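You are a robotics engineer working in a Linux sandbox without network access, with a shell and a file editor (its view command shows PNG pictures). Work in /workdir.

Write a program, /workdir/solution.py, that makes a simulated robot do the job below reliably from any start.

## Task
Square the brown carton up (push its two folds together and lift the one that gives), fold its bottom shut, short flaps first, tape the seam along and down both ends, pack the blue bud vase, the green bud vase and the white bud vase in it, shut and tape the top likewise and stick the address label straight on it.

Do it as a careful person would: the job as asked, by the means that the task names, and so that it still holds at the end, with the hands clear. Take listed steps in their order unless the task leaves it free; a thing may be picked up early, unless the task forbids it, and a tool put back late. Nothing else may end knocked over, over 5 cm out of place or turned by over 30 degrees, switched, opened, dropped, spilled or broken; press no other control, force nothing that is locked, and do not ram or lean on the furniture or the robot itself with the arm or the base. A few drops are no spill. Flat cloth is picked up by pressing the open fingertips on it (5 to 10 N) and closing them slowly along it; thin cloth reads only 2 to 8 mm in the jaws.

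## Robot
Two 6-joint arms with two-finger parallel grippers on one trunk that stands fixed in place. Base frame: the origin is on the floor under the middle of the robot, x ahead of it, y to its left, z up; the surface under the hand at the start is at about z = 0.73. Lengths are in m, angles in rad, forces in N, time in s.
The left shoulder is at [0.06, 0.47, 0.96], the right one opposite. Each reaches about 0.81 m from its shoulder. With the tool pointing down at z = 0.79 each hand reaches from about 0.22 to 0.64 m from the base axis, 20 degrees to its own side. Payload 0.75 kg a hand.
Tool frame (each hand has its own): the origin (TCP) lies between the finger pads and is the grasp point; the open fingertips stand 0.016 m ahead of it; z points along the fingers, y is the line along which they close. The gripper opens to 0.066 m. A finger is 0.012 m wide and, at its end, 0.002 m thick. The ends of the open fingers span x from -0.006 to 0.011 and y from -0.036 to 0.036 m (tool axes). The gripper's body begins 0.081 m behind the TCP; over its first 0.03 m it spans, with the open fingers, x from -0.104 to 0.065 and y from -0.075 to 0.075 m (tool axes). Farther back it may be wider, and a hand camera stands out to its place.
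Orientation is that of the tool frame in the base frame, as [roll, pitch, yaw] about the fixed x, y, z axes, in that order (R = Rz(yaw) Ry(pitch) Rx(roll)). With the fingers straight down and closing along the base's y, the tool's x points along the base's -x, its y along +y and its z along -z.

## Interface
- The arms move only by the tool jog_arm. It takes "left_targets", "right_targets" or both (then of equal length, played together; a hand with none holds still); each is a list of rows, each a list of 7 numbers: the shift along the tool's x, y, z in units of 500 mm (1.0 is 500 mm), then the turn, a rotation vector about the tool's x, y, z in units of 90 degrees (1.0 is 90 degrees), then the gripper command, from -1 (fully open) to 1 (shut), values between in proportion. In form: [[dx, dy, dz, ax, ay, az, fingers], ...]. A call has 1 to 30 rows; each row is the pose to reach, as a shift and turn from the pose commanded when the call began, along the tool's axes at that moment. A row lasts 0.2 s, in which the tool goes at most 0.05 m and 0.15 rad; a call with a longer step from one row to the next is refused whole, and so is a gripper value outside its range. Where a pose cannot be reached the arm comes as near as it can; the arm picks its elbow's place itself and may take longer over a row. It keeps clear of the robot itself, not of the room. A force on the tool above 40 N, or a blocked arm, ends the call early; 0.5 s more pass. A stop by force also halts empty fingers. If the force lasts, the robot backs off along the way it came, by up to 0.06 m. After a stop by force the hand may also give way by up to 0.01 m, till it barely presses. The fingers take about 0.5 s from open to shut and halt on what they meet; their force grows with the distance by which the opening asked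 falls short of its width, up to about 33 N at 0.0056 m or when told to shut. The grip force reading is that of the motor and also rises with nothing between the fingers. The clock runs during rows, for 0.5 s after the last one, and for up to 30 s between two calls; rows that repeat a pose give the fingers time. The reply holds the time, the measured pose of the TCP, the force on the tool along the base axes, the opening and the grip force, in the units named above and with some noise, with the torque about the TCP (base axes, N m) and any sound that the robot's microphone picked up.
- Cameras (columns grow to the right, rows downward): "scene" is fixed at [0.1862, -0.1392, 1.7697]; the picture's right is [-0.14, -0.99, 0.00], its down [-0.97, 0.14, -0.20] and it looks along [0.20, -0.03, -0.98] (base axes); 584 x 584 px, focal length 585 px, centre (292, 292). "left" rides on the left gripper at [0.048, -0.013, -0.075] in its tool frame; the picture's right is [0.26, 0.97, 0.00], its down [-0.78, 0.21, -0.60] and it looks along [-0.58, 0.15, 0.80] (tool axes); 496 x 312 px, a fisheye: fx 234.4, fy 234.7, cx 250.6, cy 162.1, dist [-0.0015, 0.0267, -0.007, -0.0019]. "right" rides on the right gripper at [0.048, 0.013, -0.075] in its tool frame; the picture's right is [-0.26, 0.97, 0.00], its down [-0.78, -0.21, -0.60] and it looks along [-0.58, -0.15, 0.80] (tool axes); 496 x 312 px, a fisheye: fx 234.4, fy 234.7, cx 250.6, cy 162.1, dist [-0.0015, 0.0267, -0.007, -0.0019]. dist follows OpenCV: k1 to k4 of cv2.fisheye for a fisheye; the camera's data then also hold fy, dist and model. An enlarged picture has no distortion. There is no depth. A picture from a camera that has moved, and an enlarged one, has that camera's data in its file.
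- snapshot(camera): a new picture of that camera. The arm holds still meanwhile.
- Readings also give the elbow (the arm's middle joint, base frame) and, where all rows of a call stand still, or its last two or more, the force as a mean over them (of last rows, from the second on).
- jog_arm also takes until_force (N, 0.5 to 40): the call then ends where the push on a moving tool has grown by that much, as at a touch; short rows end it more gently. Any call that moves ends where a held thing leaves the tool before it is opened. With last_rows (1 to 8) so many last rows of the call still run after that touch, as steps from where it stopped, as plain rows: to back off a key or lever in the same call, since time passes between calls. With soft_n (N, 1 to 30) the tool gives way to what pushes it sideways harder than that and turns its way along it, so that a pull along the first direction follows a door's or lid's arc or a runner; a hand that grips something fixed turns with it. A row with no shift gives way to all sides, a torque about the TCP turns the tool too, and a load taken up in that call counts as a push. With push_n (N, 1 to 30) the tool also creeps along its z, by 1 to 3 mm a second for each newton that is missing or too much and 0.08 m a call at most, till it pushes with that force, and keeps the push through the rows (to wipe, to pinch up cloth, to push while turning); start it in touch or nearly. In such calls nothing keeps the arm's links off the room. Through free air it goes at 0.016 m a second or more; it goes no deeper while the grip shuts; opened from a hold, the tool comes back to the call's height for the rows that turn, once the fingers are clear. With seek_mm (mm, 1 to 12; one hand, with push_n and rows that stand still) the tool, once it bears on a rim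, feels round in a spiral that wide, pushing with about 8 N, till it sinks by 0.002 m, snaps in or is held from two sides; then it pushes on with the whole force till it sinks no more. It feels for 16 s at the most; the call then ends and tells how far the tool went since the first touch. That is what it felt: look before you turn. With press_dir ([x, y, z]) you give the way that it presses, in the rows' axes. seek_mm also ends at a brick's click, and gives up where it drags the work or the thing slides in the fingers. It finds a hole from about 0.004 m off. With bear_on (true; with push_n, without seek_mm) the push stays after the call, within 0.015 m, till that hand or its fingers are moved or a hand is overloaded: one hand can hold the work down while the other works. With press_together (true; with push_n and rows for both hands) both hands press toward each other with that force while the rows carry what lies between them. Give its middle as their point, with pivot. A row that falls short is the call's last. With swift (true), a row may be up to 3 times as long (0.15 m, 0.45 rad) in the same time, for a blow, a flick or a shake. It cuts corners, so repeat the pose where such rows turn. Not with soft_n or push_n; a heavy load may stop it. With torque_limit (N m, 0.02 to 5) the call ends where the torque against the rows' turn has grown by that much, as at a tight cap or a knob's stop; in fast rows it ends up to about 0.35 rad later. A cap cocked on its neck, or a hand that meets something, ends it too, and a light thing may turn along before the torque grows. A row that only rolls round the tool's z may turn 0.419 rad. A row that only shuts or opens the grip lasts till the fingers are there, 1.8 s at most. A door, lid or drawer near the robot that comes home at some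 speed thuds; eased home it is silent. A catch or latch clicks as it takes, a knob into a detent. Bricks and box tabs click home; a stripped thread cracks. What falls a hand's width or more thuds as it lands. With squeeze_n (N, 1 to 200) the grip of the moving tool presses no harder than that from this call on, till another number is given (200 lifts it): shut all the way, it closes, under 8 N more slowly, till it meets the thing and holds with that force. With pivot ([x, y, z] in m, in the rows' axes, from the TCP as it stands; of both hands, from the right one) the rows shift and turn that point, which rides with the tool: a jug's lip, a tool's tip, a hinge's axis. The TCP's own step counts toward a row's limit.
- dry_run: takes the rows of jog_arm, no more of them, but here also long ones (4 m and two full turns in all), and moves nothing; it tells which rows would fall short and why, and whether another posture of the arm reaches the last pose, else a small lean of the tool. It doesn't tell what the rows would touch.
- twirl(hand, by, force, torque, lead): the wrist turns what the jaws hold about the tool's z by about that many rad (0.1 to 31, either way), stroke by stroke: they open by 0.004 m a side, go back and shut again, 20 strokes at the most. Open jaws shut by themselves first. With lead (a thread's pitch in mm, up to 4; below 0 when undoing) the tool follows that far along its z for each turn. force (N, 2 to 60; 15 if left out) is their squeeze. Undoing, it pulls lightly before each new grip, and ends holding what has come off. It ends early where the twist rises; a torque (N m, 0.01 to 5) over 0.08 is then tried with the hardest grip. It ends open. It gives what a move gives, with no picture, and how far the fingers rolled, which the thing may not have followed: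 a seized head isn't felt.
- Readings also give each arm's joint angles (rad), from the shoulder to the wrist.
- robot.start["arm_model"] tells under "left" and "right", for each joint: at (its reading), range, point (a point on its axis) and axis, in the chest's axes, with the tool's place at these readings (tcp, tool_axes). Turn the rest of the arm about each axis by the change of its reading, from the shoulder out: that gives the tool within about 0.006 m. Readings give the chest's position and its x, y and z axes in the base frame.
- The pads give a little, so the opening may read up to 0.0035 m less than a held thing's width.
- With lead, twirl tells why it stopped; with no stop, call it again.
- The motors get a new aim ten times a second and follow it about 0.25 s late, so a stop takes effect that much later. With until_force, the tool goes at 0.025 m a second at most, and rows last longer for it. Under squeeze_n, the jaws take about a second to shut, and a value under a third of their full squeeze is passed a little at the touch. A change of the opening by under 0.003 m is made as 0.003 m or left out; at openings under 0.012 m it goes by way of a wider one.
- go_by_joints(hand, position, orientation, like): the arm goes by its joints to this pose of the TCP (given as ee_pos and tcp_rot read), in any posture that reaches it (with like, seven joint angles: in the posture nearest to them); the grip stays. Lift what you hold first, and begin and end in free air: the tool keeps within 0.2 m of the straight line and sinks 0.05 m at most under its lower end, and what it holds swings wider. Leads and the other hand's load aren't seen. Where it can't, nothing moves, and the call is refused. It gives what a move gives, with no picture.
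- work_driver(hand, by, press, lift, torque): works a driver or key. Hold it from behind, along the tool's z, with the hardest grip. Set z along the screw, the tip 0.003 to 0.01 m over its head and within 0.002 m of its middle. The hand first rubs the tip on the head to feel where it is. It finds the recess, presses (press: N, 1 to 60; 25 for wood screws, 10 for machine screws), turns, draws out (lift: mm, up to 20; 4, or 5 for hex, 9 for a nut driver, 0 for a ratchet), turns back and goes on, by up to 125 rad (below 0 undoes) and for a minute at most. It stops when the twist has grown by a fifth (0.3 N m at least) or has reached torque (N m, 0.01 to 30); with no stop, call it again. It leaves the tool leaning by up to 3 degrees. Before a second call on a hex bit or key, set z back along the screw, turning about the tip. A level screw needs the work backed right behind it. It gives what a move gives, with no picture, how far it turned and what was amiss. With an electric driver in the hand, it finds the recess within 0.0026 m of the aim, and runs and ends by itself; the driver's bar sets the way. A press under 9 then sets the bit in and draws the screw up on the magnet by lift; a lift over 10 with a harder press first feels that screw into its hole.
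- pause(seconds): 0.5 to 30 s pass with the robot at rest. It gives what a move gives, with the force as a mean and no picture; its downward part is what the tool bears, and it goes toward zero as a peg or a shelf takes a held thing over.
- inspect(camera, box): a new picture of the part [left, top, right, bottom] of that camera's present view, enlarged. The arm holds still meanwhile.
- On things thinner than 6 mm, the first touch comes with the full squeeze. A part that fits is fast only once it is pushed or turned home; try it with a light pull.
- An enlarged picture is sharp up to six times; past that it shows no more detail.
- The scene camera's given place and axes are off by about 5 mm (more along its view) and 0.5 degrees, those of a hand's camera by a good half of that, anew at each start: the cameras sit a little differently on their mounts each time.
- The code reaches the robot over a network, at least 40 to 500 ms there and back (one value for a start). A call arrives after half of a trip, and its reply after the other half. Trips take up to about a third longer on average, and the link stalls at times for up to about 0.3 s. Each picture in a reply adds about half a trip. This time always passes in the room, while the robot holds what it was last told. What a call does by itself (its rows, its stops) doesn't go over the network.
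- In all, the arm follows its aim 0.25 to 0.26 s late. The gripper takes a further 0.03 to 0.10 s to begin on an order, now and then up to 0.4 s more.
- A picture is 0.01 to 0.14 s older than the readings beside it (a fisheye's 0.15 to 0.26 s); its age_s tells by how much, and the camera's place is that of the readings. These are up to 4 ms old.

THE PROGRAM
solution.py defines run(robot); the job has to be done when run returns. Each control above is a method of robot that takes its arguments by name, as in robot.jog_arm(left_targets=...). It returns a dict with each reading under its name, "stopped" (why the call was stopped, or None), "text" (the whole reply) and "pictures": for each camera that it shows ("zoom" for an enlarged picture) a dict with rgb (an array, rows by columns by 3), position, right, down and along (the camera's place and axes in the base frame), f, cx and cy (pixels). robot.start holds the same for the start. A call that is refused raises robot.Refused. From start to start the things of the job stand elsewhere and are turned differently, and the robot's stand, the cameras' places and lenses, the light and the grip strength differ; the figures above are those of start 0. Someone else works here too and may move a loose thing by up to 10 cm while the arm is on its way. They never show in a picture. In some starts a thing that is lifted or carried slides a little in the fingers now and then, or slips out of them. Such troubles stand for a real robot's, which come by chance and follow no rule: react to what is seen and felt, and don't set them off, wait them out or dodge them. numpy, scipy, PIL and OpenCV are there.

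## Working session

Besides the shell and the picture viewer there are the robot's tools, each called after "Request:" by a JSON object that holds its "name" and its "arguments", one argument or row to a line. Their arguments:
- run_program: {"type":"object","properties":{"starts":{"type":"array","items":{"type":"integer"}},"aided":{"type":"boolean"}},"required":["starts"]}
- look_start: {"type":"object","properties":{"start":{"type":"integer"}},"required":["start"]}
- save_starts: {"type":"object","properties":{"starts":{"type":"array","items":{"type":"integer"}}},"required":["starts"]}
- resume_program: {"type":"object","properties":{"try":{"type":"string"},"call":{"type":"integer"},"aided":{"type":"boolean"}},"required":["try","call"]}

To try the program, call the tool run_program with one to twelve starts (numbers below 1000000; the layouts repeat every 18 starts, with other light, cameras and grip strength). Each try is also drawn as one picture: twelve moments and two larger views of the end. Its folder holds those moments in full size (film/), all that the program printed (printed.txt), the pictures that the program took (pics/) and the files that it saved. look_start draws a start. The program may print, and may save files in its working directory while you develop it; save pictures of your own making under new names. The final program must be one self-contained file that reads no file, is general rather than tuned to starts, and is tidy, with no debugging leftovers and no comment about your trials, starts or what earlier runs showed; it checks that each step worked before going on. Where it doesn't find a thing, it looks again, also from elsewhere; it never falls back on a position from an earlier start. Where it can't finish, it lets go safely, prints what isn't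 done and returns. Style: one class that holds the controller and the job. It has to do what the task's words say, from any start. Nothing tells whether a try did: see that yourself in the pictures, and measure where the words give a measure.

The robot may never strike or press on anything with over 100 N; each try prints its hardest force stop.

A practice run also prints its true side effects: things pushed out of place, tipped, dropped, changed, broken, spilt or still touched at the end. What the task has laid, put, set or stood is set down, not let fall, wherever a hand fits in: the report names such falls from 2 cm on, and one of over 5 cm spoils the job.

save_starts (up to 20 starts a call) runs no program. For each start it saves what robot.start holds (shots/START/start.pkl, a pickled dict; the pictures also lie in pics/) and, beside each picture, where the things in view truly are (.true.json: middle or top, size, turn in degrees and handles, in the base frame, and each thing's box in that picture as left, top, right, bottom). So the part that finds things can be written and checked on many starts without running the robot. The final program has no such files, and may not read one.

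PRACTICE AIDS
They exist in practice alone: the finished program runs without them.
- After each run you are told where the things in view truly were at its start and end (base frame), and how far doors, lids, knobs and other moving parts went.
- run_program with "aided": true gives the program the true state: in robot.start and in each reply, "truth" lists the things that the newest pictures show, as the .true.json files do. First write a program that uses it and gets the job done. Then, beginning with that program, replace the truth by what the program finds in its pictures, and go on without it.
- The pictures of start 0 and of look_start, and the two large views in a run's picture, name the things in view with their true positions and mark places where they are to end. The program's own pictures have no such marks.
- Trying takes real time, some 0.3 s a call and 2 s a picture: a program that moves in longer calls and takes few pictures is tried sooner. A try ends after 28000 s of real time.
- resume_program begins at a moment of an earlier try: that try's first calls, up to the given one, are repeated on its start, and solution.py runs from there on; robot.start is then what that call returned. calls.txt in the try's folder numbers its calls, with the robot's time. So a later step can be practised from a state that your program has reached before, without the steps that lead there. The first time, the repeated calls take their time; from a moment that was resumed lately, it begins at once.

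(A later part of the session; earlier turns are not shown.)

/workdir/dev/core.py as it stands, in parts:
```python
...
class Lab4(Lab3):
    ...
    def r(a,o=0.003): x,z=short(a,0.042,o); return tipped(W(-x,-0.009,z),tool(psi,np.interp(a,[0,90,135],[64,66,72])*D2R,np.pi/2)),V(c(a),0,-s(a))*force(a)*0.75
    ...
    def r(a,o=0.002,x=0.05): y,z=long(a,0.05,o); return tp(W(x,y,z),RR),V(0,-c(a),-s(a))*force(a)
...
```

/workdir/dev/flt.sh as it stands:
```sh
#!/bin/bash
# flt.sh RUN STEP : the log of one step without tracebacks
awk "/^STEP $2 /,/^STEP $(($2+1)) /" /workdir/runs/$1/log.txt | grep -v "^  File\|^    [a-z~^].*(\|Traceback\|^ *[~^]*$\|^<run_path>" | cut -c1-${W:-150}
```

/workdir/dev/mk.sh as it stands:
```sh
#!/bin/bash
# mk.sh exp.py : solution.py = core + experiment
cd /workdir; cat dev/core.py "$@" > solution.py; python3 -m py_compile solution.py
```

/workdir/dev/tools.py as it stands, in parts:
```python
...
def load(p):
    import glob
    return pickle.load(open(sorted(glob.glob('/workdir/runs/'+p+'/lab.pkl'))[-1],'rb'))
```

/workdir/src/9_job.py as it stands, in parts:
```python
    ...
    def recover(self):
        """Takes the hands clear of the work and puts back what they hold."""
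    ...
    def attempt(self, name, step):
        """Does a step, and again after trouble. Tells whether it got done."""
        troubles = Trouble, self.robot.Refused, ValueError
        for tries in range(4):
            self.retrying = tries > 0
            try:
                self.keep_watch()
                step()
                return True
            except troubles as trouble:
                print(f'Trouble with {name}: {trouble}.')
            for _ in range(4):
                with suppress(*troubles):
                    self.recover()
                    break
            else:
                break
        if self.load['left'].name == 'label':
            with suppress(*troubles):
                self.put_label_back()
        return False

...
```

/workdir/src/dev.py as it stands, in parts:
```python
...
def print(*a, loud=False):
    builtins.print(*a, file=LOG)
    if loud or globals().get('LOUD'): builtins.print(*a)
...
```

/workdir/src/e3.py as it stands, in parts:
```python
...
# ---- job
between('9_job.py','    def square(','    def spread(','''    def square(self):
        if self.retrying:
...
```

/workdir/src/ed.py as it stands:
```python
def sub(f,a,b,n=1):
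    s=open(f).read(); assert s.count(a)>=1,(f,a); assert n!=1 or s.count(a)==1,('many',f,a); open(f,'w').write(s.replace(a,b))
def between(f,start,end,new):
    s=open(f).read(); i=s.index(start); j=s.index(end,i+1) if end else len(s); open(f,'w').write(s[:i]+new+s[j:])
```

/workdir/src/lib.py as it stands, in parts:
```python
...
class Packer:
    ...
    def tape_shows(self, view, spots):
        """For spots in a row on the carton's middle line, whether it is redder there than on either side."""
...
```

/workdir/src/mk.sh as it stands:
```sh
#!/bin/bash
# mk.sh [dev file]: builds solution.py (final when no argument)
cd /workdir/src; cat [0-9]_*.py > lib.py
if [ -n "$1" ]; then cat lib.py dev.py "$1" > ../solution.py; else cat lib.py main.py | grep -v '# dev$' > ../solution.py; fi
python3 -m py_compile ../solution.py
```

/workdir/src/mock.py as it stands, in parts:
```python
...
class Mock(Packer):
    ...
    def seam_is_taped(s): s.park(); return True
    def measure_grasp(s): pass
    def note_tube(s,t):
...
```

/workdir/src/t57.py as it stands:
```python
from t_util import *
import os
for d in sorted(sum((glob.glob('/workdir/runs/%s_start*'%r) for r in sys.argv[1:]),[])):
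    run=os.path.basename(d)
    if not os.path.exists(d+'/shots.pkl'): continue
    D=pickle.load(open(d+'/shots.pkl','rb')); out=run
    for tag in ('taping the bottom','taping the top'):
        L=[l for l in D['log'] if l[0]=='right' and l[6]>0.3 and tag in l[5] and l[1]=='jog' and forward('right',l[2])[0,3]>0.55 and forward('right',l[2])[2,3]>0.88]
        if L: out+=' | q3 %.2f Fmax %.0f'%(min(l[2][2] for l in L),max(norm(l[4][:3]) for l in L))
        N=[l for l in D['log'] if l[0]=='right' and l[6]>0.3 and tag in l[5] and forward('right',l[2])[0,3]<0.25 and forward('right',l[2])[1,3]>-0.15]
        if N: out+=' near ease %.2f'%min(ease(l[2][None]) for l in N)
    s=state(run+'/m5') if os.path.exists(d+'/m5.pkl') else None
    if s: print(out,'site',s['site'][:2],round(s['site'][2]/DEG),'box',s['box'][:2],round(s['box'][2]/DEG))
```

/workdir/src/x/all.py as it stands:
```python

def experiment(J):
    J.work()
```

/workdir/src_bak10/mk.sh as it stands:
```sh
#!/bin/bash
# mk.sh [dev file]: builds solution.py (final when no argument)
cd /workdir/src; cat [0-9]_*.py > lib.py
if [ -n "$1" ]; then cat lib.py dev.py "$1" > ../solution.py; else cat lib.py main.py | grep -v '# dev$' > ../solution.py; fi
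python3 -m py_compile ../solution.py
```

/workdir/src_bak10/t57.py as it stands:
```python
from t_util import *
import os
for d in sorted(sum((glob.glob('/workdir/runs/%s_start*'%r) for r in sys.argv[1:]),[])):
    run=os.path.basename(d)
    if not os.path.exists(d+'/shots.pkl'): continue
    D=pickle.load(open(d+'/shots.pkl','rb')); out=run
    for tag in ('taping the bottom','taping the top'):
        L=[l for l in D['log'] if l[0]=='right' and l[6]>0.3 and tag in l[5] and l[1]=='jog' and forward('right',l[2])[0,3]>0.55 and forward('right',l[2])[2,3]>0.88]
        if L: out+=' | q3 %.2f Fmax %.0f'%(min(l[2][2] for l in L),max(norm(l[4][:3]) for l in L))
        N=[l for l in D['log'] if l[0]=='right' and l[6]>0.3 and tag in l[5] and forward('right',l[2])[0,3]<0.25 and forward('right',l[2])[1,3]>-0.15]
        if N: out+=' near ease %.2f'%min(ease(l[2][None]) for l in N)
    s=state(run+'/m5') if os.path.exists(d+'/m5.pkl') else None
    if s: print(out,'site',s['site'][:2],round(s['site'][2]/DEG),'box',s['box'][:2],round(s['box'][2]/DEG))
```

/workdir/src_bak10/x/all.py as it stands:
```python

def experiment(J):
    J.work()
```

```bash
cd /workdir; dev/flt.sh 134_start4032 5 | cut -c1-200 | sed -n 12,80p; cd src; python3 t57.py 134;  cat ../dev/sum.sh
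```

```text
   handle 0.0218 23.8
   slip [ 1.519 -0.818 -2.14 ] [-0.537 -9.482 -0.61 ] [1.0]
   still [3.32  2.407] [-1.474  0.802  0.     0.     0.     0.   ] 0.7403846153846154
   slip [-0.339 -0.266 -0.066] [-0.11   0.706  0.277] [0.93, 0.95]
   lean 110 0.977314652815948
   gun [ -0.14   0.   110.  ] [-0.137 -0.001  0.   ] []
   gun [ -0.14   -0.039 110.   ] [-0.14  -0.004 -0.036] []
   gun [ -0.14   -0.039 110.   ] [-0.134 -0.005 -0.039] []
   slip [0.048 0.043 0.071] [ 0.107  0.401 -0.107] [0.95, 0.93]
   gun [ -0.14   -0.038 110.   ] [-0.136 -0.005 -0.038] []
   gun [ -0.14   -0.038 110.   ] [-0.135  0.    -0.038] ['heard: rip']
   slip [0.247 0.294 0.217] [ 0.197 -0.745  0.439] [0.95, 0.93]
   gun [ -0.14   -0.012 110.   ] [-0.137  0.001 -0.012] []
   gun [ -0.14   -0.012 110.   ] [-0.137  0.    -0.009] []
   slip [-0.038  0.099  0.058] [ 0.087  0.547 -0.286] [0.88, 0.9]
   gun [ -0.14   -0.012 110.   ] [-0.138 -0.003 -0.01 ] []
   gun [ -0.14   -0.012 110.   ] [-0.136  0.002 -0.012] ['heard: rip']
   slip [-0.048 -0.273 -0.02 ] [ 0.038 -0.165 -0.417] [0.9, 0.9]
   gun [-0.09   0.017 85.   ] [-0.092 -0.002  0.016] []
   gun [-0.09   0.013 85.     0.     6.   ] [-0.09  -0.002  0.013] ['heard: rip']
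   gun [-0.09   0.014 85.     2.     3.   ] [-0.085 -0.001  0.013] []
   gun [-0.05   0.014 85.     0.     6.   ] [-0.049 -0.001  0.013] ['heard: rip']
   gun [-0.05   0.013 85.     2.     3.   ] [-0.048 -0.     0.014] []
   gun [-0.01   0.013 85.     0.     6.   ] [-0.01  -0.     0.012] ['heard: rip']
   gun [-0.01   0.013 85.     2.     3.   ] [-0.008 -0.001  0.012] []
   slip [0.198 0.18  0.017] [-0.087 -0.491  0.526] [0.93, 0.93]
  aside l [ 0.413 -0.143  0.899] e[3 1 1] F[ 11 -14  17] r [ 0.438 -0.199  1.078] e[-3  2  1] F[ 6  3 -3]
   gun [ 0.023  0.013 82.     0.     6.   ] [ 0.023 -0.     0.013] ['heard: rip']
   gun [ 0.023  0.013 82.     2.     3.   ] [ 0.025 -0.001  0.013] []
   gun [ 0.057  0.013 69.     0.     6.   ] [0.057 0.003 0.012] ['heard: rip']
   gun [ 0.057  0.013 69.     2.     3.   ] [0.058 0.003 0.013] []
   gun [ 0.09   0.013 57.     0.     6.   ] [0.088 0.002 0.012] ['heard: rip']
   gun [ 0.09   0.013 57.     2.     3.   ] [0.089 0.003 0.012] []
   gun [ 0.097  0.013 55.     2.     3.   ] [0.095 0.003 0.013] []
   slip [ 0.453 -0.458 -0.059] [ 0.038 -0.231 -0.38 ] [1.0, 1.0]
   gun [ 0.136  0.017 40.   ] [0.133 0.001 0.019] []
  in l [ 0.391 -0.165  0.898] e[-5  0  1] F[  9 -11  23] r [ 0.213 -0.052  1.046] e[ 0 -1  2] F[  1 -10  -4]
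   gun [ 0.14  -0.012 23.   ] [ 0.136  0.001 -0.007] []
   gun [ 0.14  -0.012 23.   ] [ 0.135  0.005 -0.007] ['heard: rip']
   slip [ 0.369 -0.535 -0.008] [-0.496 -1.894  3.16 ] [0.95, 0.89]
   gun [ 0.14 -0.03 25.  ] [ 0.138  0.002 -0.026] []
   gun [ 0.14 -0.03 25.  ] [ 0.134  0.004 -0.026] ['heard: rip']
   slip [-0.195 -0.863  0.032] [-0.451 -0.58   1.44 ] [0.95, 0.95]
   gun [ 0.14  -0.042 28.   ] [ 0.137  0.003 -0.041] []
   gun [ 0.14  -0.042 28.   ] [ 0.136  0.003 -0.038] ['heard: rip']
   slip [ 0.114 -0.171 -0.051] [-0.439 -0.365  1.312] [0.97, 0.97]
   >> 429 ['heard: snap']
   gun [ 0.19   0.036 45.   ] [0.188 0.004 0.038] ['heard: snap']
  ended l [ 0.389 -0.165  0.898] e[-8 -1  1] F[ 3 -3 22] r [ 0.175 -0.029  1.071] e[-1 -2 -1] F[  0  -1 -13]
   slip [ 0.143 -0.134  0.091] [-0.243  0.272  0.144] [0.97, 0.97]
  laid l [ 0.462 -0.061  0.979] e[-2  1  2] F[ 5 -5 -3] r [ 0.418 -0.61   0.74 ] e[ 4 -1  3] F[-8  3  6]
   box [ 0.406 -0.204] [147.871  88.012  89.863  84.917  90.403  85.664] [] 0.740343347639485
   redder [22. 22. 22. 22. 22. 21. 21. 21. 21. 21. 21. 20. 20. 20. 20. 20. 20. 19. 19.]
   redder [22. 21. 20.]
   redder [11. 11. 10.]
 [748] after:  
done True
end 748.4 calls 468 real 182 step 5 MB 162
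134_start4032 | q3 0.94 Fmax 28 near ease 0.78 site [ 0.405 -0.2  ] 146 box [ 0.396 -0.192] 142
#!/bin/bash
# sum.sh RUNPREFIX: compact per-start summary of taping and checks
for d in /workdir/runs/$1_start*; do f=$d/log.txt; [ -f $f ] || continue
echo "$(basename $d) grip $(grep -m1 '   handle' $f | awk '{print $3}') dabs $(grep -c '^   gun \[ *-\?0.14 ' $f) legs $(grep '    leg ' $f | awk '{s=$3; sub(/\.\..*/,"",s); printf "%d ",2+2*length(s)}') label $(grep 'label on' $f | tail -1 | sed 's/.*\[\(.*\)\].*/\1/' | tr -s ' ') hold $(grep '   hold' $f | sed 's/.*hold //' | tr -d ' \n')"
done
```

```bash
cd /workdir/src; ./mk.sh x/all.py; OMP_NUM_THREADS=1 OPENBLAS_NUM_THREADS=1 timeout 550 python3 mock.py 0:18 2>&1 | cut -c1-260 | tail -40
```

```text
15 | s,name,step): s.tag=name; return super().attempt(name,step)
                                                 ~~~~~~~~~~~~~~~^^^^^^^^^^^
  File "/workdir/src/lib.py", line 2351, in attempt
    step()
    ~~~~^^
  File "/workdir/src/lib.py", line 2275, in shut_and_tape
    self.take_gun()
    ~~~~~~~~~~~~~^^
  File "/workdir/src/lib.py", line 1856, in take_gun
    self.measure_grasp([0.01])
    ~~~~~~~~~~~~~~~~~~^^^^^^^^
TypeError: Mock.measure_grasp() takes 1 positional argument but 2 were given
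 | body 0.023 g_flat/measure_tube/measure_flat/tour/travel
16 | s,name,step): s.tag=name; return super().attempt(name,step)
                                                 ~~~~~~~~~~~~~~~^^^^^^^^^^^
  File "/workdir/src/lib.py", line 2351, in attempt
    step()
    ~~~~^^
  File "/workdir/src/lib.py", line 2275, in shut_and_tape
    self.take_gun()
    ~~~~~~~~~~~~~^^
  File "/workdir/src/lib.py", line 1856, in take_gun
    self.measure_grasp([0.01])
    ~~~~~~~~~~~~~~~~~~^^^^^^^^
TypeError: Mock.measure_grasp() takes 1 positional argument but 2 were given

17 | s,name,step): s.tag=name; return super().attempt(name,step)
                                                 ~~~~~~~~~~~~~~~^^^^^^^^^^^
  File "/workdir/src/lib.py", line 2351, in attempt
    step()
    ~~~~^^
  File "/workdir/src/lib.py", line 2275, in shut_and_tape
    self.take_gun()
    ~~~~~~~~~~~~~^^
  File "/workdir/src/lib.py", line 1856, in take_gun
    self.measure_grasp([0.01])
    ~~~~~~~~~~~~~~~~~~^^^^^^^^
TypeError: Mock.measure_grasp() takes 1 positional argument but 2 were given

n 18 failed 18 time 8 {'arms': [-0.019, -0.018, -0.017], 'limit': [0.083, 0.105, 0.148], 'wrist': [0.072, 0.154, 0.218], 'elbow': [0.302, 0.314, 0.476], 'body': [0.003, 0.023, 0.04], 'easel': [0.032, 0.054, 0.117], 'vase': [-0.002, 0.003, 0.015], 'feeder': [0.
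```

```bash
cd /workdir/src; sed -i 's/def measure_grasp(s): pass/def measure_grasp(s,*a): pass/' mock.py; sed -n 80,130p mock.py; OMP_NUM_THREADS=1 OPENBLAS_NUM_THREADS=1 timeout 550 python3 mock.py 0:18 2>&1 | cut -c1-330 | tail -30
```

```text
        if s.where().endswith('make_room'):
            way=toward(s.board[2]+[n for n in s.notes if n[0]=='room'][-1][2][0]*np.pi/2)*(0.040-norm(s.board[:2]-s.board_home))
            s.W['board']=s.W['board']+way; s.W['vases']={c:f+way for c,f in s.W['vases'].items()}
        super().find_vases(colours)
    def note_vase(s,c,f): super().note_vase(c,f); s.W['vases'][c]=f
    def fit_box(s,views,guess,*a):
        p=np.array(guess); p[:3]+=s.jit(4,1.5) if len(views)>1 else s.jit(1,.3); return p,0.9
    def attempt(s,name,step): s.tag=name; return super().attempt(name,step)
    def recover(s): s.troubles.append((s.tag,str(sys.exc_info()[1]),'/'.join(f.name for f in traceback.extract_tb(sys.exc_info()[2]))[-70:])); raise StopIteration
M=None
def seek_(views,tint,shape,guess,*a):
    if 'label_turn' in M.where(): return np.array(guess),0.9
    return np.array({'wood':M.W['board'],'navy':M.W['label'],'paper':M.W['label'],'red':M.W['gun']}.get(tint,guess),float),0.9
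def refine_(views,tint,shape,guess,*a):
    p=np.array(guess,float)
    if M.where().endswith('find_tube'): p[:3]+=M.jit(8,4)
    return p,0.9,100
lib.seek,lib.refine=seek_,refine_
lib.seek_vase=lambda v,c,*a:M.W['vases'][c].copy()
lib.vase_below=lambda v,f:f+M.jit(2,0)
lib.changed=lambda *a:0
lib.sample=lambda im,px:np.ones(px.shape[:-1])
lib.project=lambda v,p:p[...,:2]
lib.trace_flat=lambda *a:1
lib.calibrate=lambda si,pl,e:(M.E,pl)
lib.colours_at=lambda v,p:np.exp(M.r.normal(size=(len(p),3))*9)
lib.print=lambda *a:None
LIM=dict(arms=-0.03,limit=0.02,wrist=0.1,elbow=0.25,body=0.028,easel=0.005,vase=0.004,feeder=0.002,gun=0.002,board=-0.001,carton=-0.012)
def one(seed):
    global M
    M=Mock(seed); t=time.time(); 
    try: M.work()
    except StopIteration: pass
    except Exception: M.troubles.append(traceback.format_exc()[-500:])
    return dict(seed=seed,t=time.time()-t,troubles=M.troubles,worst=M.worst,notes=M.notes,site=M.site,rows=M.rows)
if __name__=='__main__':
    from multiprocessing import Pool
    seeds=[x for a in sys.argv[1:] for x in(range(*map(int,a.split(':'))) if ':' in a else[int(a)])]; out=[]
    for r in Pool(2).imap(one,seeds):
        out.append(r); bad=['%s %.3f %s'%(k,v,w[-44:]) for k,(v,w) in r['worst'].items() if v<LIM[k]]
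        if bad or r['troubles']: print(r['seed'],*r['troubles'],*bad,sep=' | ',flush=True)
    pickle.dump(out,open('/workdir/src/mock.pkl','wb'))
    print('n',len(out),'failed',sum(bool(r['troubles']) for r in out),'time %.0f'%np.mean([r['t'] for r in out]),{k:np.percentile([r['worst'][k][0] for r in out if k in r['worst']],[0,10,50]).round(3).tolist() for k in LIM})
0 | ('shutting and taping the bottom', 'None', '')
1 | ('shutting and taping the bottom', 'None', '')
2 | ('shutting and taping the bottom', 'None', '')
3 | ('shutting and taping the bottom', 'None', '')
4 | ('shutting and taping the bottom', 'None', '') | body 0.027 square/open_carton
5 | ('shutting and taping the bottom', 'None', '')
6 | ('shutting and taping the bottom', 'None', '')
7 | ('shutting and taping the bottom', 'None', '')
8 | ('shutting and taping the bottom', 'None', '') | body 0.026 shut_and_tape/take_gun
9 | ('shutting and taping the bottom', 'None', '') | vase -0.002 square/open_carton | gun -0.004 square/open_carton
10 | ('shutting and taping the bottom', 'None', '')
11 | ('shutting and taping the bottom', 'None', '') | body 0.021 square/open_carton
12 | ('shutting and taping the bottom', 'None', '') | body 0.003 shut_and_tape/take_gun
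13 | ('shutting and taping the bottom', 'None', '')
14 | ('shutting and taping the bottom', 'None', '') | vase -0.002 square/open_carton | wrist 0.072 square/open_carton
15 | ('shutting and taping the bottom', 'None', '') | body 0.023 g_flat/measure_tube/measure_flat/tour/travel
16 | ('shutting and taping the bottom', 'None', '')
17 | ('shutting and taping the bottom', 'None', '')
n 18 failed 18 time 9 {'arms': [-0.019, -0.018, -0.017], 'limit': [0.083, 0.105, 0.148], 'wrist': [0.072, 0.154, 0.218], 'elbow': [0.302, 0.314, 0.476], 'body': [0.003, 0.023, 0.04], 'easel': [0.032, 0.054, 0.094], 'vase': [-0.002, 0.003, 0.015], 'feeder': [0.003, 0.018, 0.051], 'gun': [-0.004, 0.01, 0.026], 'board': [0.004, 0.0
```

```bash
cd /workdir/src; python3 - <<'EOF'
from ed import *
sub('9_job.py', '''            for _ in range(4):
                with suppress(*troubles):
                    self.recover()
                    break
            else:
                break
''', '''                for _ in range(4):
                    with suppress(*troubles):
                        self.recover()
                        break
                else:
                    break
''')
sub('mock.py', "    def measure_grasp(s,*a): pass\n", "    def measure_grasp(s,*a): pass\n    def tape_shows(s,v,p): return np.ones(len(p),bool)\n")
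EOF
./mk.sh x/all.py; OMP_NUM_THREADS=1 OPENBLAS_NUM_THREADS=1 timeout 570 python3 mock.py 0:18 2>&1 | cut -c1-430 | tail -30; python3 -c "
import pickle,numpy as np
print([(r['seed'],*np.round(r['site'][:2]*1000).astype(int).tolist(),round(r['site'][2]*57.3),[n[1] for n in r['notes'] if n[0]=='lean']) for r in pickle.load(open('mock.pkl','rb'))])"
```

```text
4 | body 0.027 square/open_carton
6 | body 0.022 shut_and_tape/place_box/clamp
7 | body 0.013 stick_label/place_box
8 | body 0.017 shut_and_tape/place_box/clamp/bring
9 | vase -0.002 square/open_carton | gun -0.004 square/open_carton
11 | body 0.021 square/open_carton
12 | body 0.003 shut_and_tape/take_gun
14 | vase -0.002 square/open_carton | wrist 0.072 square/open_carton
15 | body 0.023 g_flat/measure_tube/measure_flat/tour/travel
n 18 failed 0 time 14 {'arms': [-0.029, -0.024, -0.018], 'limit': [0.043, 0.082, 0.139], 'wrist': [0.072, 0.154, 0.218], 'elbow': [0.302, 0.314, 0.474], 'body': [0.003, 0.015, 0.032], 'easel': [0.032, 0.054, 0.063], 'vase': [-0.002, 0.003, 0.015], 'feeder': [0.003, 0.012, 0.03], 'gun': [-0.004, 0.01, 0.026], 'board': [0.004, 0.004, 0.006], 'carton': [0.004, 0.004, 0.006]}
[(0, 400, -200, 144, [124, 124]), (1, 400, -170, 142, [124, 124]), (2, 405, -175, 142, [124, 124]), (3, 400, -205, 144, [124, 124]), (4, 390, -220, 144, [124, 124]), (5, 400, -170, 142, [124, 124]), (6, 400, -180, 142, [124, 124]), (7, 395, -215, 146, [122, 124]), (8, 400, -170, 142, [124, 124]), (9, 400, -170, 142, [124, 124]), (10, 400, -170, 142, [124, 124]), (11, 390, -215, 142, [124, 124]), (12, 385, -220, 142, [124, 124]), (13, 400, -170, 142, [124, 124]), (14, 400, -180, 142, [124, 124]), (15, 400, -170, 142, [124, 124]), (16, 400, -170, 142, [124, 124]), (17, 405, -175, 142, [118, 124])]
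```

Request:
{"name": "run_program", "arguments": {
  "starts": [4036,4037,4038,4039,4040,4041]
}}

```text
start 4036: the program ran to its end; ended at 1823 s after 1038 calls; force stops 0; side effects: none; picture: runs/135_start4036/film.png
truly, at the start (base frame, m): brown carton middle [0.471, -0.28, 0.732], turned -113.0 degrees; bud vase middle [0.444, 0.028, 0.777], turned 8.0 degrees; brown carton inside top [0.432, -0.264, 0.798], turned -113.0 degrees; bud vase middle [0.35, 0.006, 0.777], turned 8.0 degrees; bud vase middle [0.414, -0.064, 0.777], turned 8.0 degrees; address label middle [0.581, -0.046, 0.805], turned -61.0 degrees; brown carton back wall middle [0.421, -0.4, 0.74], turned to 178.0 degrees (shut 90.0, open 0.0); brown carton back bottom flap middle [0.346, -0.369, 0.74], turned to 0.0 degrees (shut 90.0, open 0.0); brown carton back top flap middle [0.496, -0.432, 0.74], turned to 0.0 degrees (shut 90.0, open 0.0); brown carton front bottom flap middle [0.396, -0.249, 0.732], turned to 0.0 degrees (shut 90.0, open 0.0); brown carton left wall middle [0.485, -0.248, 0.738], turned to 2.0 degrees (shut 90.0, open 0.0); brown carton left bottom flap middle [0.414, -0.218, 0.738], turned to 0.0 degrees (shut 90.0, open 0.0); brown carton front top flap middle [0.546, -0.312, 0.732], turned to 0.0 degrees (shut 90.0, open 0.0); brown carton left top flap middle [0.556, -0.278, 0.738], turned to 0.0 degrees (shut 90.0, open 0.0); vase board middle [0.403, -0.022, 0.736], turned -172.0 degrees; red tape gun middle [0.475, -0.626, 0.759], turned 4.0 degrees
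truly, at the end (base frame, m): brown carton middle [0.435, -0.152, 0.78], turned -38.0 degrees; address label middle [0.417, -0.183, 0.83], turned -127.0 degrees; brown carton left top flap middle [0.342, -0.163, 0.824], turned to 90.1 degrees (shut 90.0, open 0.0); brown carton back top flap middle [0.376, -0.233, 0.828], turned to 89.7 degrees (shut 90.0, open 0.0); brown carton left wall middle [0.315, -0.143, 0.78], turned to 88.7 degrees (shut 90.0, open 0.0); brown carton back wall middle [0.355, -0.259, 0.78], turned to 91.3 degrees (shut 90.0, open 0.0); brown carton front top flap middle [0.415, -0.178, 0.828], turned to 90.4 degrees (shut 90.0, open 0.0); brown carton right top flap middle [0.449, -0.249, 0.824], turned to 90.1 degrees (shut 90.0, open 0.0); brown carton right wall middle [0.476, -0.269, 0.78], turned to 88.7 degrees (shut 90.0, open 0.0); vase board middle [0.398, 0.017, 0.736], turned -173.0 degrees
truly, parts that move: brown carton back wall turns from 90 (shut) to 0 (open) degrees: 178 at the start, 45 to 178 on the way, 91.3 at the end; brown carton back bottom flap turns from 90 (shut) to 0 (open) degrees: 0 at the start, -30.2 to 90.5 on the way, 90 at the end; brown carton back top flap turns from 90 (shut) to 0 (open) degrees: 0 at the start, -25.1 to 90.4 on the way, 89.7 at the end; brown carton front bottom flap turns from 90 (shut) to 0 (open) degrees: 0 at the start, -21.7 to 90.5 on the way, 90 at the end; brown carton left wall turns from 90 (shut) to 0 (open) degrees: 2 at the start, 2 to 135 on the way, 88.7 at the end; brown carton left bottom flap turns from 90 (shut) to 0 (open) degrees: 0 at the start, 0 to 140 on the way, 89.6 at the end; brown carton front top flap turns from 90 (shut) to 0 (open) degrees: 0 at the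 start, -26.1 to 90.4 on the way, 90.4 at the end; brown carton left top flap turns from 90 (shut) to 0 (open) degrees: 0 at the start, 0 to 141 on the way, 90.1 at the end
end 1822.5 calls 1036 real 942 step 14 MB 233

start 4037: the program ran to its end; ended at 1526 s after 1063 calls; force stops 0; side effects: none; picture: runs/135_start4037/film.png
truly, at the start (base frame, m): brown carton middle [0.392, -0.125, 0.732], turned -96.0 degrees; bud vase middle [0.446, 0.205, 0.777], turned -15.0 degrees; brown carton inside top [0.351, -0.121, 0.798], turned -96.0 degrees; bud vase middle [0.352, 0.222, 0.777], turned -15.0 degrees; bud vase middle [0.383, 0.133, 0.777], turned -15.0 degrees; address label middle [0.551, 0.175, 0.805], turned -91.0 degrees; brown carton left wall middle [0.396, -0.09, 0.738], turned to 2.0 degrees (shut 90.0, open 0.0); brown carton left top flap middle [0.473, -0.099, 0.738], turned to 0.0 degrees (shut 90.0, open 0.0); brown carton left bottom flap middle [0.319, -0.082, 0.738], turned to 0.0 degrees (shut 90.0, open 0.0); brown carton front top flap middle [0.473, -0.134, 0.732], turned to 0.0 degrees (shut 90.0, open 0.0); brown carton front bottom flap middle [0.312, -0.116, 0.732], turned to 0.0 degrees (shut 90.0, open 0.0); brown carton back wall middle [0.378, -0.254, 0.74], turned to 178.0 degrees (shut 90.0, open 0.0); brown carton back top flap middle [0.459, -0.264, 0.74], turned to 0.0 degrees (shut 90.0, open 0.0); brown carton back bottom flap middle [0.297, -0.245, 0.74], turned to 0.0 degrees (shut 90.0, open 0.0); vase board middle [0.389, 0.176, 0.736], turned 165.0 degrees; red tape gun middle [0.452, -0.415, 0.759], turned -16.0 degrees
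truly, at the end (base frame, m): brown carton middle [0.438, -0.109, 0.78], turned -40.0 degrees; address label middle [0.419, -0.137, 0.83], turned -130.0 degrees; brown carton back top flap middle [0.375, -0.187, 0.828], turned to 89.8 degrees (shut 90.0, open 0.0); brown carton left top flap middle [0.343, -0.117, 0.824], turned to 90.0 degrees (shut 90.0, open 0.0); brown carton back wall middle [0.353, -0.213, 0.78], turned to 90.7 degrees (shut 90.0, open 0.0); brown carton left wall middle [0.317, -0.096, 0.78], turned to 89.3 degrees (shut 90.0, open 0.0); brown carton front top flap middle [0.417, -0.134, 0.828], turned to 90.4 degrees (shut 90.0, open 0.0); brown carton right top flap middle [0.448, -0.205, 0.824], turned to 90.1 degrees (shut 90.0, open 0.0); vase board middle [0.389, 0.176, 0.736], turned 165.0 degrees; brown carton right wall middle [0.474, -0.226, 0.78], turned to 89.3 degrees (shut 90.0, open 0.0); red tape gun middle [0.453, -0.421, 0.759], turned -17.0 degrees
truly, parts that move: brown carton left wall turns from 90 (shut) to 0 (open) degrees: 2 at the start, 2 to 135 on the way, 89.3 at the end; brown carton left top flap turns from 90 (shut) to 0 (open) degrees: 0 at the start, 0 to 137.6 on the way, 90 at the end; brown carton left bottom flap turns from 90 (shut) to 0 (open) degrees: 0 at the start, 0 to 139.7 on the way, 89.7 at the end; brown carton front top flap turns from 90 (shut) to 0 (open) degrees: 0 at the start, -24 to 90.4 on the way, 90.4 at the end; brown carton front bottom flap turns from 90 (shut) to 0 (open) degrees: 0 at the start, -25.6 to 90.4 on the way, 90 at the end; brown carton back wall turns from 90 (shut) to 0 (open) degrees: 178 at the start, 45 to 178 on the way, 90.7 at the end; brown carton back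 top flap turns from 90 (shut) to 0 (open) degrees: 0 at the start, -26.4 to 90.4 on the way, 89.8 at the end; brown carton back bottom flap turns from 90 (shut) to 0 (open) degrees: 0 at the start, -25.7 to 90.4 on the way, 90 at the end
end 1526.4 calls 1059 real 863 step 14 MB 233

start 4038: the program ran to its end; ended at 1599 s after 1012 calls; force stops 0; side effects: none; picture: runs/135_start4038/film.png
truly, at the start (base frame, m): bud vase middle [0.432, 0.085, 0.777], turned -28.0 degrees; brown carton inside top [0.452, -0.187, 0.798], turned -99.0 degrees; bud vase middle [0.343, 0.124, 0.777], turned -28.0 degrees; bud vase middle [0.353, 0.03, 0.777], turned -28.0 degrees; address label middle [0.537, 0.098, 0.805], turned -88.0 degrees; brown carton front bottom flap middle [0.413, -0.181, 0.732], turned to 0.0 degrees (shut 90.0, open 0.0); brown carton left bottom flap middle [0.423, -0.147, 0.738], turned to 0.0 degrees (shut 90.0, open 0.0); brown carton back bottom flap middle [0.392, -0.309, 0.74], turned to 0.0 degrees (shut 90.0, open 0.0); brown carton left wall middle [0.499, -0.159, 0.738], turned to 2.0 degrees (shut 90.0, open 0.0); brown carton back wall middle [0.473, -0.322, 0.74], turned to 178.0 degrees (shut 90.0, open 0.0); vase board middle [0.369, 0.07, 0.736], turned 152.0 degrees; brown carton left top flap middle [0.576, -0.172, 0.738], turned to 0.0 degrees (shut 90.0, open 0.0); brown carton front top flap middle [0.574, -0.207, 0.732], turned to 0.0 degrees (shut 90.0, open 0.0); brown carton back top flap middle [0.553, -0.335, 0.74], turned to 0.0 degrees (shut 90.0, open 0.0); label feeder middle [0.569, 0.099, 0.767], turned -88.0 degrees; red tape gun middle [0.423, -0.515, 0.759], turned -11.0 degrees
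truly, at the end (base frame, m): brown carton middle [0.438, -0.128, 0.78], turned -39.0 degrees; address label middle [0.422, -0.158, 0.83], turned -129.0 degrees; brown carton left top flap middle [0.343, -0.137, 0.824], turned to 90.0 degrees (shut 90.0, open 0.0); brown carton back top flap middle [0.376, -0.207, 0.828], turned to 89.7 degrees (shut 90.0, open 0.0); brown carton back wall middle [0.355, -0.233, 0.78], turned to 90.6 degrees (shut 90.0, open 0.0); brown carton left wall middle [0.317, -0.116, 0.78], turned to 89.4 degrees (shut 90.0, open 0.0); brown carton front top flap middle [0.417, -0.154, 0.828], turned to 90.4 degrees (shut 90.0, open 0.0); brown carton right top flap middle [0.45, -0.223, 0.824], turned to 90.0 degrees (shut 90.0, open 0.0); vase board middle [0.369, 0.07, 0.736], turned 152.0 degrees; brown carton right wall middle [0.476, -0.244, 0.78], turned to 89.4 degrees (shut 90.0, open 0.0)
truly, parts that move: brown carton front bottom flap turns from 90 (shut) to 0 (open) degrees: 0 at the start, -22.6 to 90.4 on the way, 90 at the end; brown carton left bottom flap turns from 90 (shut) to 0 (open) degrees: 0 at the start, 0 to 139.4 on the way, 89.6 at the end; brown carton back bottom flap turns from 90 (shut) to 0 (open) degrees: 0 at the start, -29.2 to 90.4 on the way, 90 at the end; brown carton left wall turns from 90 (shut) to 0 (open) degrees: 2 at the start, 2 to 135 on the way, 89.4 at the end; brown carton back wall turns from 90 (shut) to 0 (open) degrees: 178 at the start, 45 to 178 on the way, 90.6 at the end; brown carton left top flap turns from 90 (shut) to 0 (open) degrees: 0 at the start, 0 to 139.1 on the way, 90 at the end; brown carton front top flap turns from 90 (shut) to 0 (open) degrees: 0 at the start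, -23.7 to 90.4 on the way, 90.4 at the end; brown carton back top flap turns from 90 (shut) to 0 (open) degrees: 0 at the start, -27 to 90.4 on the way, 89.7 at the end
end 1598.2 calls 1008 real 875 step 14 MB 234

start 4039: the program ran to its end; ended at 1885 s after 1085 calls; force stops 0; side effects: none; picture: runs/135_start4039/film.png
truly, at the start (base frame, m): bud vase middle [0.431, -0.011, 0.777], turned -81.0 degrees; brown carton inside top [0.354, -0.233, 0.798], turned -107.0 degrees; bud vase middle [0.408, 0.083, 0.777], turned -81.0 degrees; bud vase middle [0.339, 0.018, 0.777], turned -81.0 degrees; address label middle [0.542, -0.048, 0.805], turned -86.0 degrees; brown carton left wall middle [0.405, -0.212, 0.738], turned to 2.0 degrees (shut 90.0, open 0.0); brown carton front bottom flap middle [0.317, -0.221, 0.732], turned to 0.0 degrees (shut 90.0, open 0.0); brown carton left bottom flap middle [0.331, -0.189, 0.738], turned to 0.0 degrees (shut 90.0, open 0.0); brown carton back wall middle [0.355, -0.37, 0.74], turned to 178.0 degrees (shut 90.0, open 0.0); brown carton back bottom flap middle [0.278, -0.345, 0.74], turned to 0.0 degrees (shut 90.0, open 0.0); brown carton left top flap middle [0.479, -0.236, 0.738], turned to 0.0 degrees (shut 90.0, open 0.0); brown carton front top flap middle [0.472, -0.27, 0.732], turned to 0.0 degrees (shut 90.0, open 0.0); brown carton back top flap middle [0.433, -0.394, 0.74], turned to 0.0 degrees (shut 90.0, open 0.0); vase board middle [0.381, 0.03, 0.736], turned 99.0 degrees; label feeder middle [0.574, -0.046, 0.767], turned -86.0 degrees; leaflet middle [0.723, -0.447, 0.863], turned -91.0 degrees
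truly, at the end (base frame, m): brown carton middle [0.431, -0.154, 0.78], turned -38.0 degrees; address label middle [0.416, -0.183, 0.83], turned -127.0 degrees; brown carton left top flap middle [0.336, -0.165, 0.824], turned to 90.1 degrees (shut 90.0, open 0.0); brown carton back top flap middle [0.37, -0.234, 0.828], turned to 89.6 degrees (shut 90.0, open 0.0); brown carton left wall middle [0.31, -0.145, 0.78], turned to 89.3 degrees (shut 90.0, open 0.0); brown carton back wall middle [0.349, -0.26, 0.78], turned to 90.7 degrees (shut 90.0, open 0.0); brown carton front top flap middle [0.41, -0.18, 0.828], turned to 90.4 degrees (shut 90.0, open 0.0); brown carton right top flap middle [0.444, -0.25, 0.824], turned to 90.1 degrees (shut 90.0, open 0.0); brown carton left bottom flap middle [0.336, -0.165, 0.735], turned to 89.6 degrees (shut 90.0, open 0.0); brown carton right wall middle [0.47, -0.27, 0.78], turned to 89.3 degrees (shut 90.0, open 0.0); vase board middle [0.381, 0.03, 0.736], turned 99.0 degrees
truly, parts that move: brown carton left wall turns from 90 (shut) to 0 (open) degrees: 2 at the start, 2 to 135.1 on the way, 89.3 at the end; brown carton front bottom flap turns from 90 (shut) to 0 (open) degrees: 0 at the start, -22.6 to 90.6 on the way, 90 at the end; brown carton left bottom flap turns from 90 (shut) to 0 (open) degrees: 0 at the start, 0 to 140 on the way, 89.6 at the end; brown carton back wall turns from 90 (shut) to 0 (open) degrees: 178 at the start, 45 to 178 on the way, 90.7 at the end; brown carton back bottom flap turns from 90 (shut) to 0 (open) degrees: 0 at the start, -30.3 to 90.6 on the way, 90 at the end; brown carton left top flap turns from 90 (shut) to 0 (open) degrees: 0 at the start, 0 to 139.9 on the way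, 90.1 at the end; brown carton front top flap turns from 90 (shut) to 0 (open) degrees: 0 at the start, -25.2 to 90.4 on the way, 90.4 at the end; brown carton back top flap turns from 90 (shut) to 0 (open) degrees: 0 at the start, -22.3 to 90.4 on the way, 89.6 at the end
end 1884.3 calls 1084 real 1002 step 14 MB 233

start 4040: the program ran to its end; ended at 1680 s after 1052 calls; force stops 0; side effects: none; picture: runs/135_start4040/film.png
truly, at the start (base frame, m): brown carton middle [0.401, -0.127, 0.732], turned -82.0 degrees; bud vase middle [0.348, 0.215, 0.777], turned 75.0 degrees; brown carton inside top [0.359, -0.133, 0.798], turned -82.0 degrees; bud vase middle [0.331, 0.12, 0.777], turned 75.0 degrees; bud vase middle [0.42, 0.15, 0.777], turned 75.0 degrees; address label middle [0.538, 0.106, 0.805], turned -89.0 degrees; vase board middle [0.377, 0.157, 0.736], turned -105.0 degrees; brown carton left bottom flap middle [0.319, -0.103, 0.738], turned to 0.0 degrees (shut 90.0, open 0.0); brown carton left wall middle [0.396, -0.092, 0.738], turned to 2.0 degrees (shut 90.0, open 0.0); brown carton front bottom flap middle [0.321, -0.138, 0.732], turned to 0.0 degrees (shut 90.0, open 0.0); brown carton left top flap middle [0.473, -0.081, 0.738], turned to 0.0 degrees (shut 90.0, open 0.0); brown carton front top flap middle [0.482, -0.115, 0.732], turned to 0.0 degrees (shut 90.0, open 0.0); brown carton back bottom flap middle [0.339, -0.267, 0.74], turned to 0.0 degrees (shut 90.0, open 0.0); label feeder middle [0.57, 0.106, 0.767], turned -89.0 degrees; brown carton back wall middle [0.42, -0.255, 0.74], turned to 178.0 degrees (shut 90.0, open 0.0); brown carton back top flap middle [0.5, -0.244, 0.74], turned to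 0.0 degrees (shut 90.0, open 0.0)
truly, at the end (base frame, m): brown carton middle [0.449, -0.113, 0.78], turned -39.0 degrees; address label middle [0.435, -0.142, 0.83], turned -128.0 degrees; brown carton back top flap middle [0.387, -0.192, 0.828], turned to 89.7 degrees (shut 90.0, open 0.0); brown carton left top flap middle [0.355, -0.121, 0.824], turned to 90.0 degrees (shut 90.0, open 0.0); brown carton back wall middle [0.366, -0.217, 0.78], turned to 91.0 degrees (shut 90.0, open 0.0); brown carton left wall middle [0.329, -0.101, 0.78], turned to 89.0 degrees (shut 90.0, open 0.0); brown carton front top flap middle [0.428, -0.138, 0.828], turned to 90.4 degrees (shut 90.0, open 0.0); brown carton right top flap middle [0.46, -0.209, 0.824], turned to 90.1 degrees (shut 90.0, open 0.0); vase board middle [0.377, 0.157, 0.736], turned -105.0 degrees; brown carton right wall middle [0.486, -0.23, 0.78], turned to 89.0 degrees (shut 90.0, open 0.0); red tape gun middle [0.429, -0.511, 0.759], turned 8.0 degrees
truly, parts that move: brown carton left bottom flap turns from 90 (shut) to 0 (open) degrees: 0 at the start, 0 to 139.4 on the way, 89.6 at the end; brown carton left wall turns from 90 (shut) to 0 (open) degrees: 2 at the start, 2 to 135 on the way, 89 at the end; brown carton front bottom flap turns from 90 (shut) to 0 (open) degrees: 0 at the start, -17.5 to 90.4 on the way, 90 at the end; brown carton left top flap turns from 90 (shut) to 0 (open) degrees: 0 at the start, 0 to 139.2 on the way, 90 at the end; brown carton front top flap turns from 90 (shut) to 0 (open) degrees: 0 at the start, -25 to 90.4 on the way, 90.4 at the end; brown carton back bottom flap turns from 90 (shut) to 0 (open) degrees: 0 at the start, -30.4 to 90.4 on the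 way, 90 at the end; brown carton back wall turns from 90 (shut) to 0 (open) degrees: 178 at the start, 45 to 178 on the way, 91 at the end; brown carton back top flap turns from 90 (shut) to 0 (open) degrees: 0 at the start, -24.1 to 90.4 on the way, 89.7 at the end
end 1680.0 calls 1048 real 914 step 14 MB 233

start 4041: the program ran to its end; ended at 2252 s after 1313 calls; force stops 3, the hardest at 40 N; side effects: none; picture: runs/135_start4041/film.png
truly, at the start (base frame, m): brown carton middle [0.46, -0.075, 0.732], turned -104.0 degrees; bud vase middle [0.406, 0.235, 0.777], turned 1.0 degrees; brown carton inside top [0.419, -0.064, 0.798], turned -104.0 degrees; bud vase middle [0.31, 0.224, 0.777], turned 1.0 degrees; bud vase middle [0.365, 0.148, 0.777], turned 1.0 degrees; address label middle [0.553, 0.205, 0.805], turned -90.0 degrees; label feeder middle [0.585, 0.205, 0.767], turned -90.0 degrees; vase board middle [0.359, 0.191, 0.736], turned -179.0 degrees; brown carton back bottom flap middle [0.349, -0.18, 0.74], turned to 0.0 degrees (shut 90.0, open 0.0); brown carton front bottom flap middle [0.381, -0.054, 0.732], turned to 0.0 degrees (shut 90.0, open 0.0); brown carton left bottom flap middle [0.394, -0.021, 0.738], turned to 0.0 degrees (shut 90.0, open 0.0); brown carton back wall middle [0.428, -0.2, 0.74], turned to 178.0 degrees (shut 90.0, open 0.0); brown carton left wall middle [0.469, -0.041, 0.738], turned to 2.0 degrees (shut 90.0, open 0.0); brown carton back top flap middle [0.507, -0.221, 0.74], turned to 0.0 degrees (shut 90.0, open 0.0); brown carton left top flap middle [0.544, -0.06, 0.738], turned to 0.0 degrees (shut 90.0, open 0.0); brown carton front top flap middle [0.539, -0.095, 0.732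], turned to 0.0 degrees (shut 90.0, open 0.0)
truly, at the end (base frame, m): brown carton middle [0.446, -0.115, 0.78], turned -39.0 degrees; address label middle [0.429, -0.142, 0.83], turned -128.0 degrees; brown carton back top flap middle [0.385, -0.195, 0.828], turned to 89.7 degrees (shut 90.0, open 0.0); brown carton left top flap middle [0.352, -0.124, 0.824], turned to 90.0 degrees (shut 90.0, open 0.0); brown carton back wall middle [0.365, -0.221, 0.78], turned to 91.0 degrees (shut 90.0, open 0.0); brown carton left wall middle [0.326, -0.104, 0.78], turned to 89.0 degrees (shut 90.0, open 0.0); brown carton front top flap middle [0.425, -0.141, 0.828], turned to 90.4 degrees (shut 90.0, open 0.0); vase board middle [0.359, 0.191, 0.736], turned -179.0 degrees; brown carton right top flap middle [0.459, -0.211, 0.824], turned to 90.2 degrees (shut 90.0, open 0.0); brown carton right wall middle [0.485, -0.231, 0.78], turned to 89.0 degrees (shut 90.0, open 0.0); red tape gun middle [0.462, -0.384, 0.759], turned -3.0 degrees
truly, parts that move: brown carton back bottom flap turns from 90 (shut) to 0 (open) degrees: 0 at the start, -29.2 to 90.4 on the way, 90 at the end; brown carton front bottom flap turns from 90 (shut) to 0 (open) degrees: 0 at the start, -20 to 90.4 on the way, 90 at the end; brown carton left bottom flap turns from 90 (shut) to 0 (open) degrees: 0 at the start, 0 to 140.9 on the way, 89.6 at the end; brown carton back wall turns from 90 (shut) to 0 (open) degrees: 178 at the start, 45 to 178 on the way, 91 at the end; brown carton left wall turns from 90 (shut) to 0 (open) degrees: 2 at the start, 2 to 135 on the way, 89 at the end; brown carton back top flap turns from 90 (shut) to 0 (open) degrees: 0 at the start, -23.8 to 90.4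 on the way, 89.7 at the end; brown carton left top flap turns from 90 (shut) to 0 (open) degrees: 0 at the start, 0 to 139.1 on the way, 90 at the end; brown carton front top flap turns from 90 (shut) to 0 (open) degrees: 0 at the start, -23.2 to 90.4 on the way, 90.4 at the end
TROUBLE 0 call 81 <run_path>.Trouble: the right arm was stopped on its way
TROUBLE 0 call 161 <run_path>.Trouble: the right arm was stopped on its way
TROUBLE 0 call 240 <run_path>.Trouble: the right arm was stopped on its way
end 2251.3 calls 1310 real 1220 step 14 MB 250
```

```bash
cd /workdir; dev/sum.sh 135; tail -qn2 runs/135_start*/log.txt | grep -v "^end"; dev/flt.sh 135_start4041 0 | cut -c1-250 | head -70; cat runs/135_start4041/calls.txt | sed -n 70,84p | cut -c1-300
```

```text
135_start4036 grip 29.3 dabs 22 legs 58 58 58 58  label  1.274 -3.342 1.127 hold (-90,0,38)(90,0,30)
135_start4037 grip 32.6 dabs 22 legs 58 58 58 58  label  2.798 -1.562 -0.246 hold (-90,18,30)(90,0,30)
135_start4038 grip 32.7 dabs 24 legs 58 54 58 58  label  4.696 -3.636 -0.013 hold (-90,18,38)(90,0,30)
135_start4039 grip 32.5 dabs 22 legs 58 58 58 58  label  5.388 -1.293 0.775 hold (-90,0,38)(90,0,30)
135_start4040 grip 33.0 dabs 37 legs 58 54 58 58  label  7.412 -2.807 1.454 hold (-90,18,38)(90,0,30)
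135_start4041 grip 33.4 dabs 24 legs 58 58 58 58  label  2.679 -0.584 0.508 hold (-90,18,38)(90,0,30)
The carton is packed, taped and labelled.
The carton is packed, taped and labelled.
The carton is packed, taped and labelled.
The carton is packed, taped and labelled.
The carton is packed, taped and labelled.
The carton is packed, taped and labelled.
STEP 0 looking round
   watch []
   >> 79 ['stopped (right hand): the force on the tool passed its limit at 40 N (the readings are from after the stop); the commanded pose is now the 
Trouble with looking round: the right arm was stopped on its way.
TROUBLE 0 call 81 <run_path>.Trouble: the right arm was stopped on its way
, centre, 0.25, self.tour(side, centre, distance, 5, (60, 72, 85)), fit)
    for view in tour:
    (self.ferry if self.load[side].mass else self.swing)(side, station)
   l [0.167 0.261 0.984] e[-1  3 -1] F[ 2 -5 -2] r [ 0.329 -0.563  0.924] e[ 5 -3 -6] F[12 -5 -2]
 [124] trouble:  
  things []
   watch [0.0, 0.0, 0.0, 0.01]
   >> 159 ['stopped (right hand): the force on the tool passed its limit at 40 N (the readings are from after the stop); the commanded pose is now the
Trouble with looking round: the right arm was stopped on its way.
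TROUBLE 0 call 161 <run_path>.Trouble: the right arm was stopped on its way
, centre, 0.25, self.tour(side, centre, distance, 5, (60, 72, 85)), fit)
    for view in tour:
    (self.ferry if self.load[side].mass else self.swing)(side, station)
   l [0.167 0.26  0.984] e[-2  2  0] F[ 4 -6 -1] r [ 0.328 -0.563  0.924] e[ 4 -3 -6] F[12 -5 -2]
 [246] trouble:  
  things []
   watch [0.0, 0.0, 0.0, 0.0]
   >> 238 ['stopped (right hand): the force on the tool passed its limit at 40 N (the readings are from after the stop); the commanded pose is now the
Trouble with looking round: the right arm was stopped on its way.
TROUBLE 0 call 240 <run_path>.Trouble: the right arm was stopped on its way
, centre, 0.25, self.tour(side, centre, distance, 5, (60, 72, 85)), fit)
    for view in tour:
    (self.ferry if self.load[side].mass else self.swing)(side, station)
   l [0.167 0.26  0.984] e[-2  2  0] F[ 3 -5 -2] r [ 0.33  -0.564  0.925] e[ 5 -4 -4] F[11 -4 -2]
 [373] trouble:  
  things []
   watch [0.0, 0.0, 0.0, 0.0]
 [496] after:  
MARK m1 call 317 t 498.1
STEP 1 squaring the carton
70 107.3 s go_by_joints
71 108.6 s pause
72 109.0 s snapshot
73 112.0 s go_by_joints
74 112.4 s inspect
75 114.3 s go_by_joints
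76 115.7 s pause
77 116.0 s snapshot
78 118.6 s go_by_joints
79 120.8 s go_by_joints
80 121.8 s go_by_joints
81 123.9 s go_by_joints
82 124.2 s inspect
83 126.8 s jog_arm
84 127.8 s go_by_joints
```

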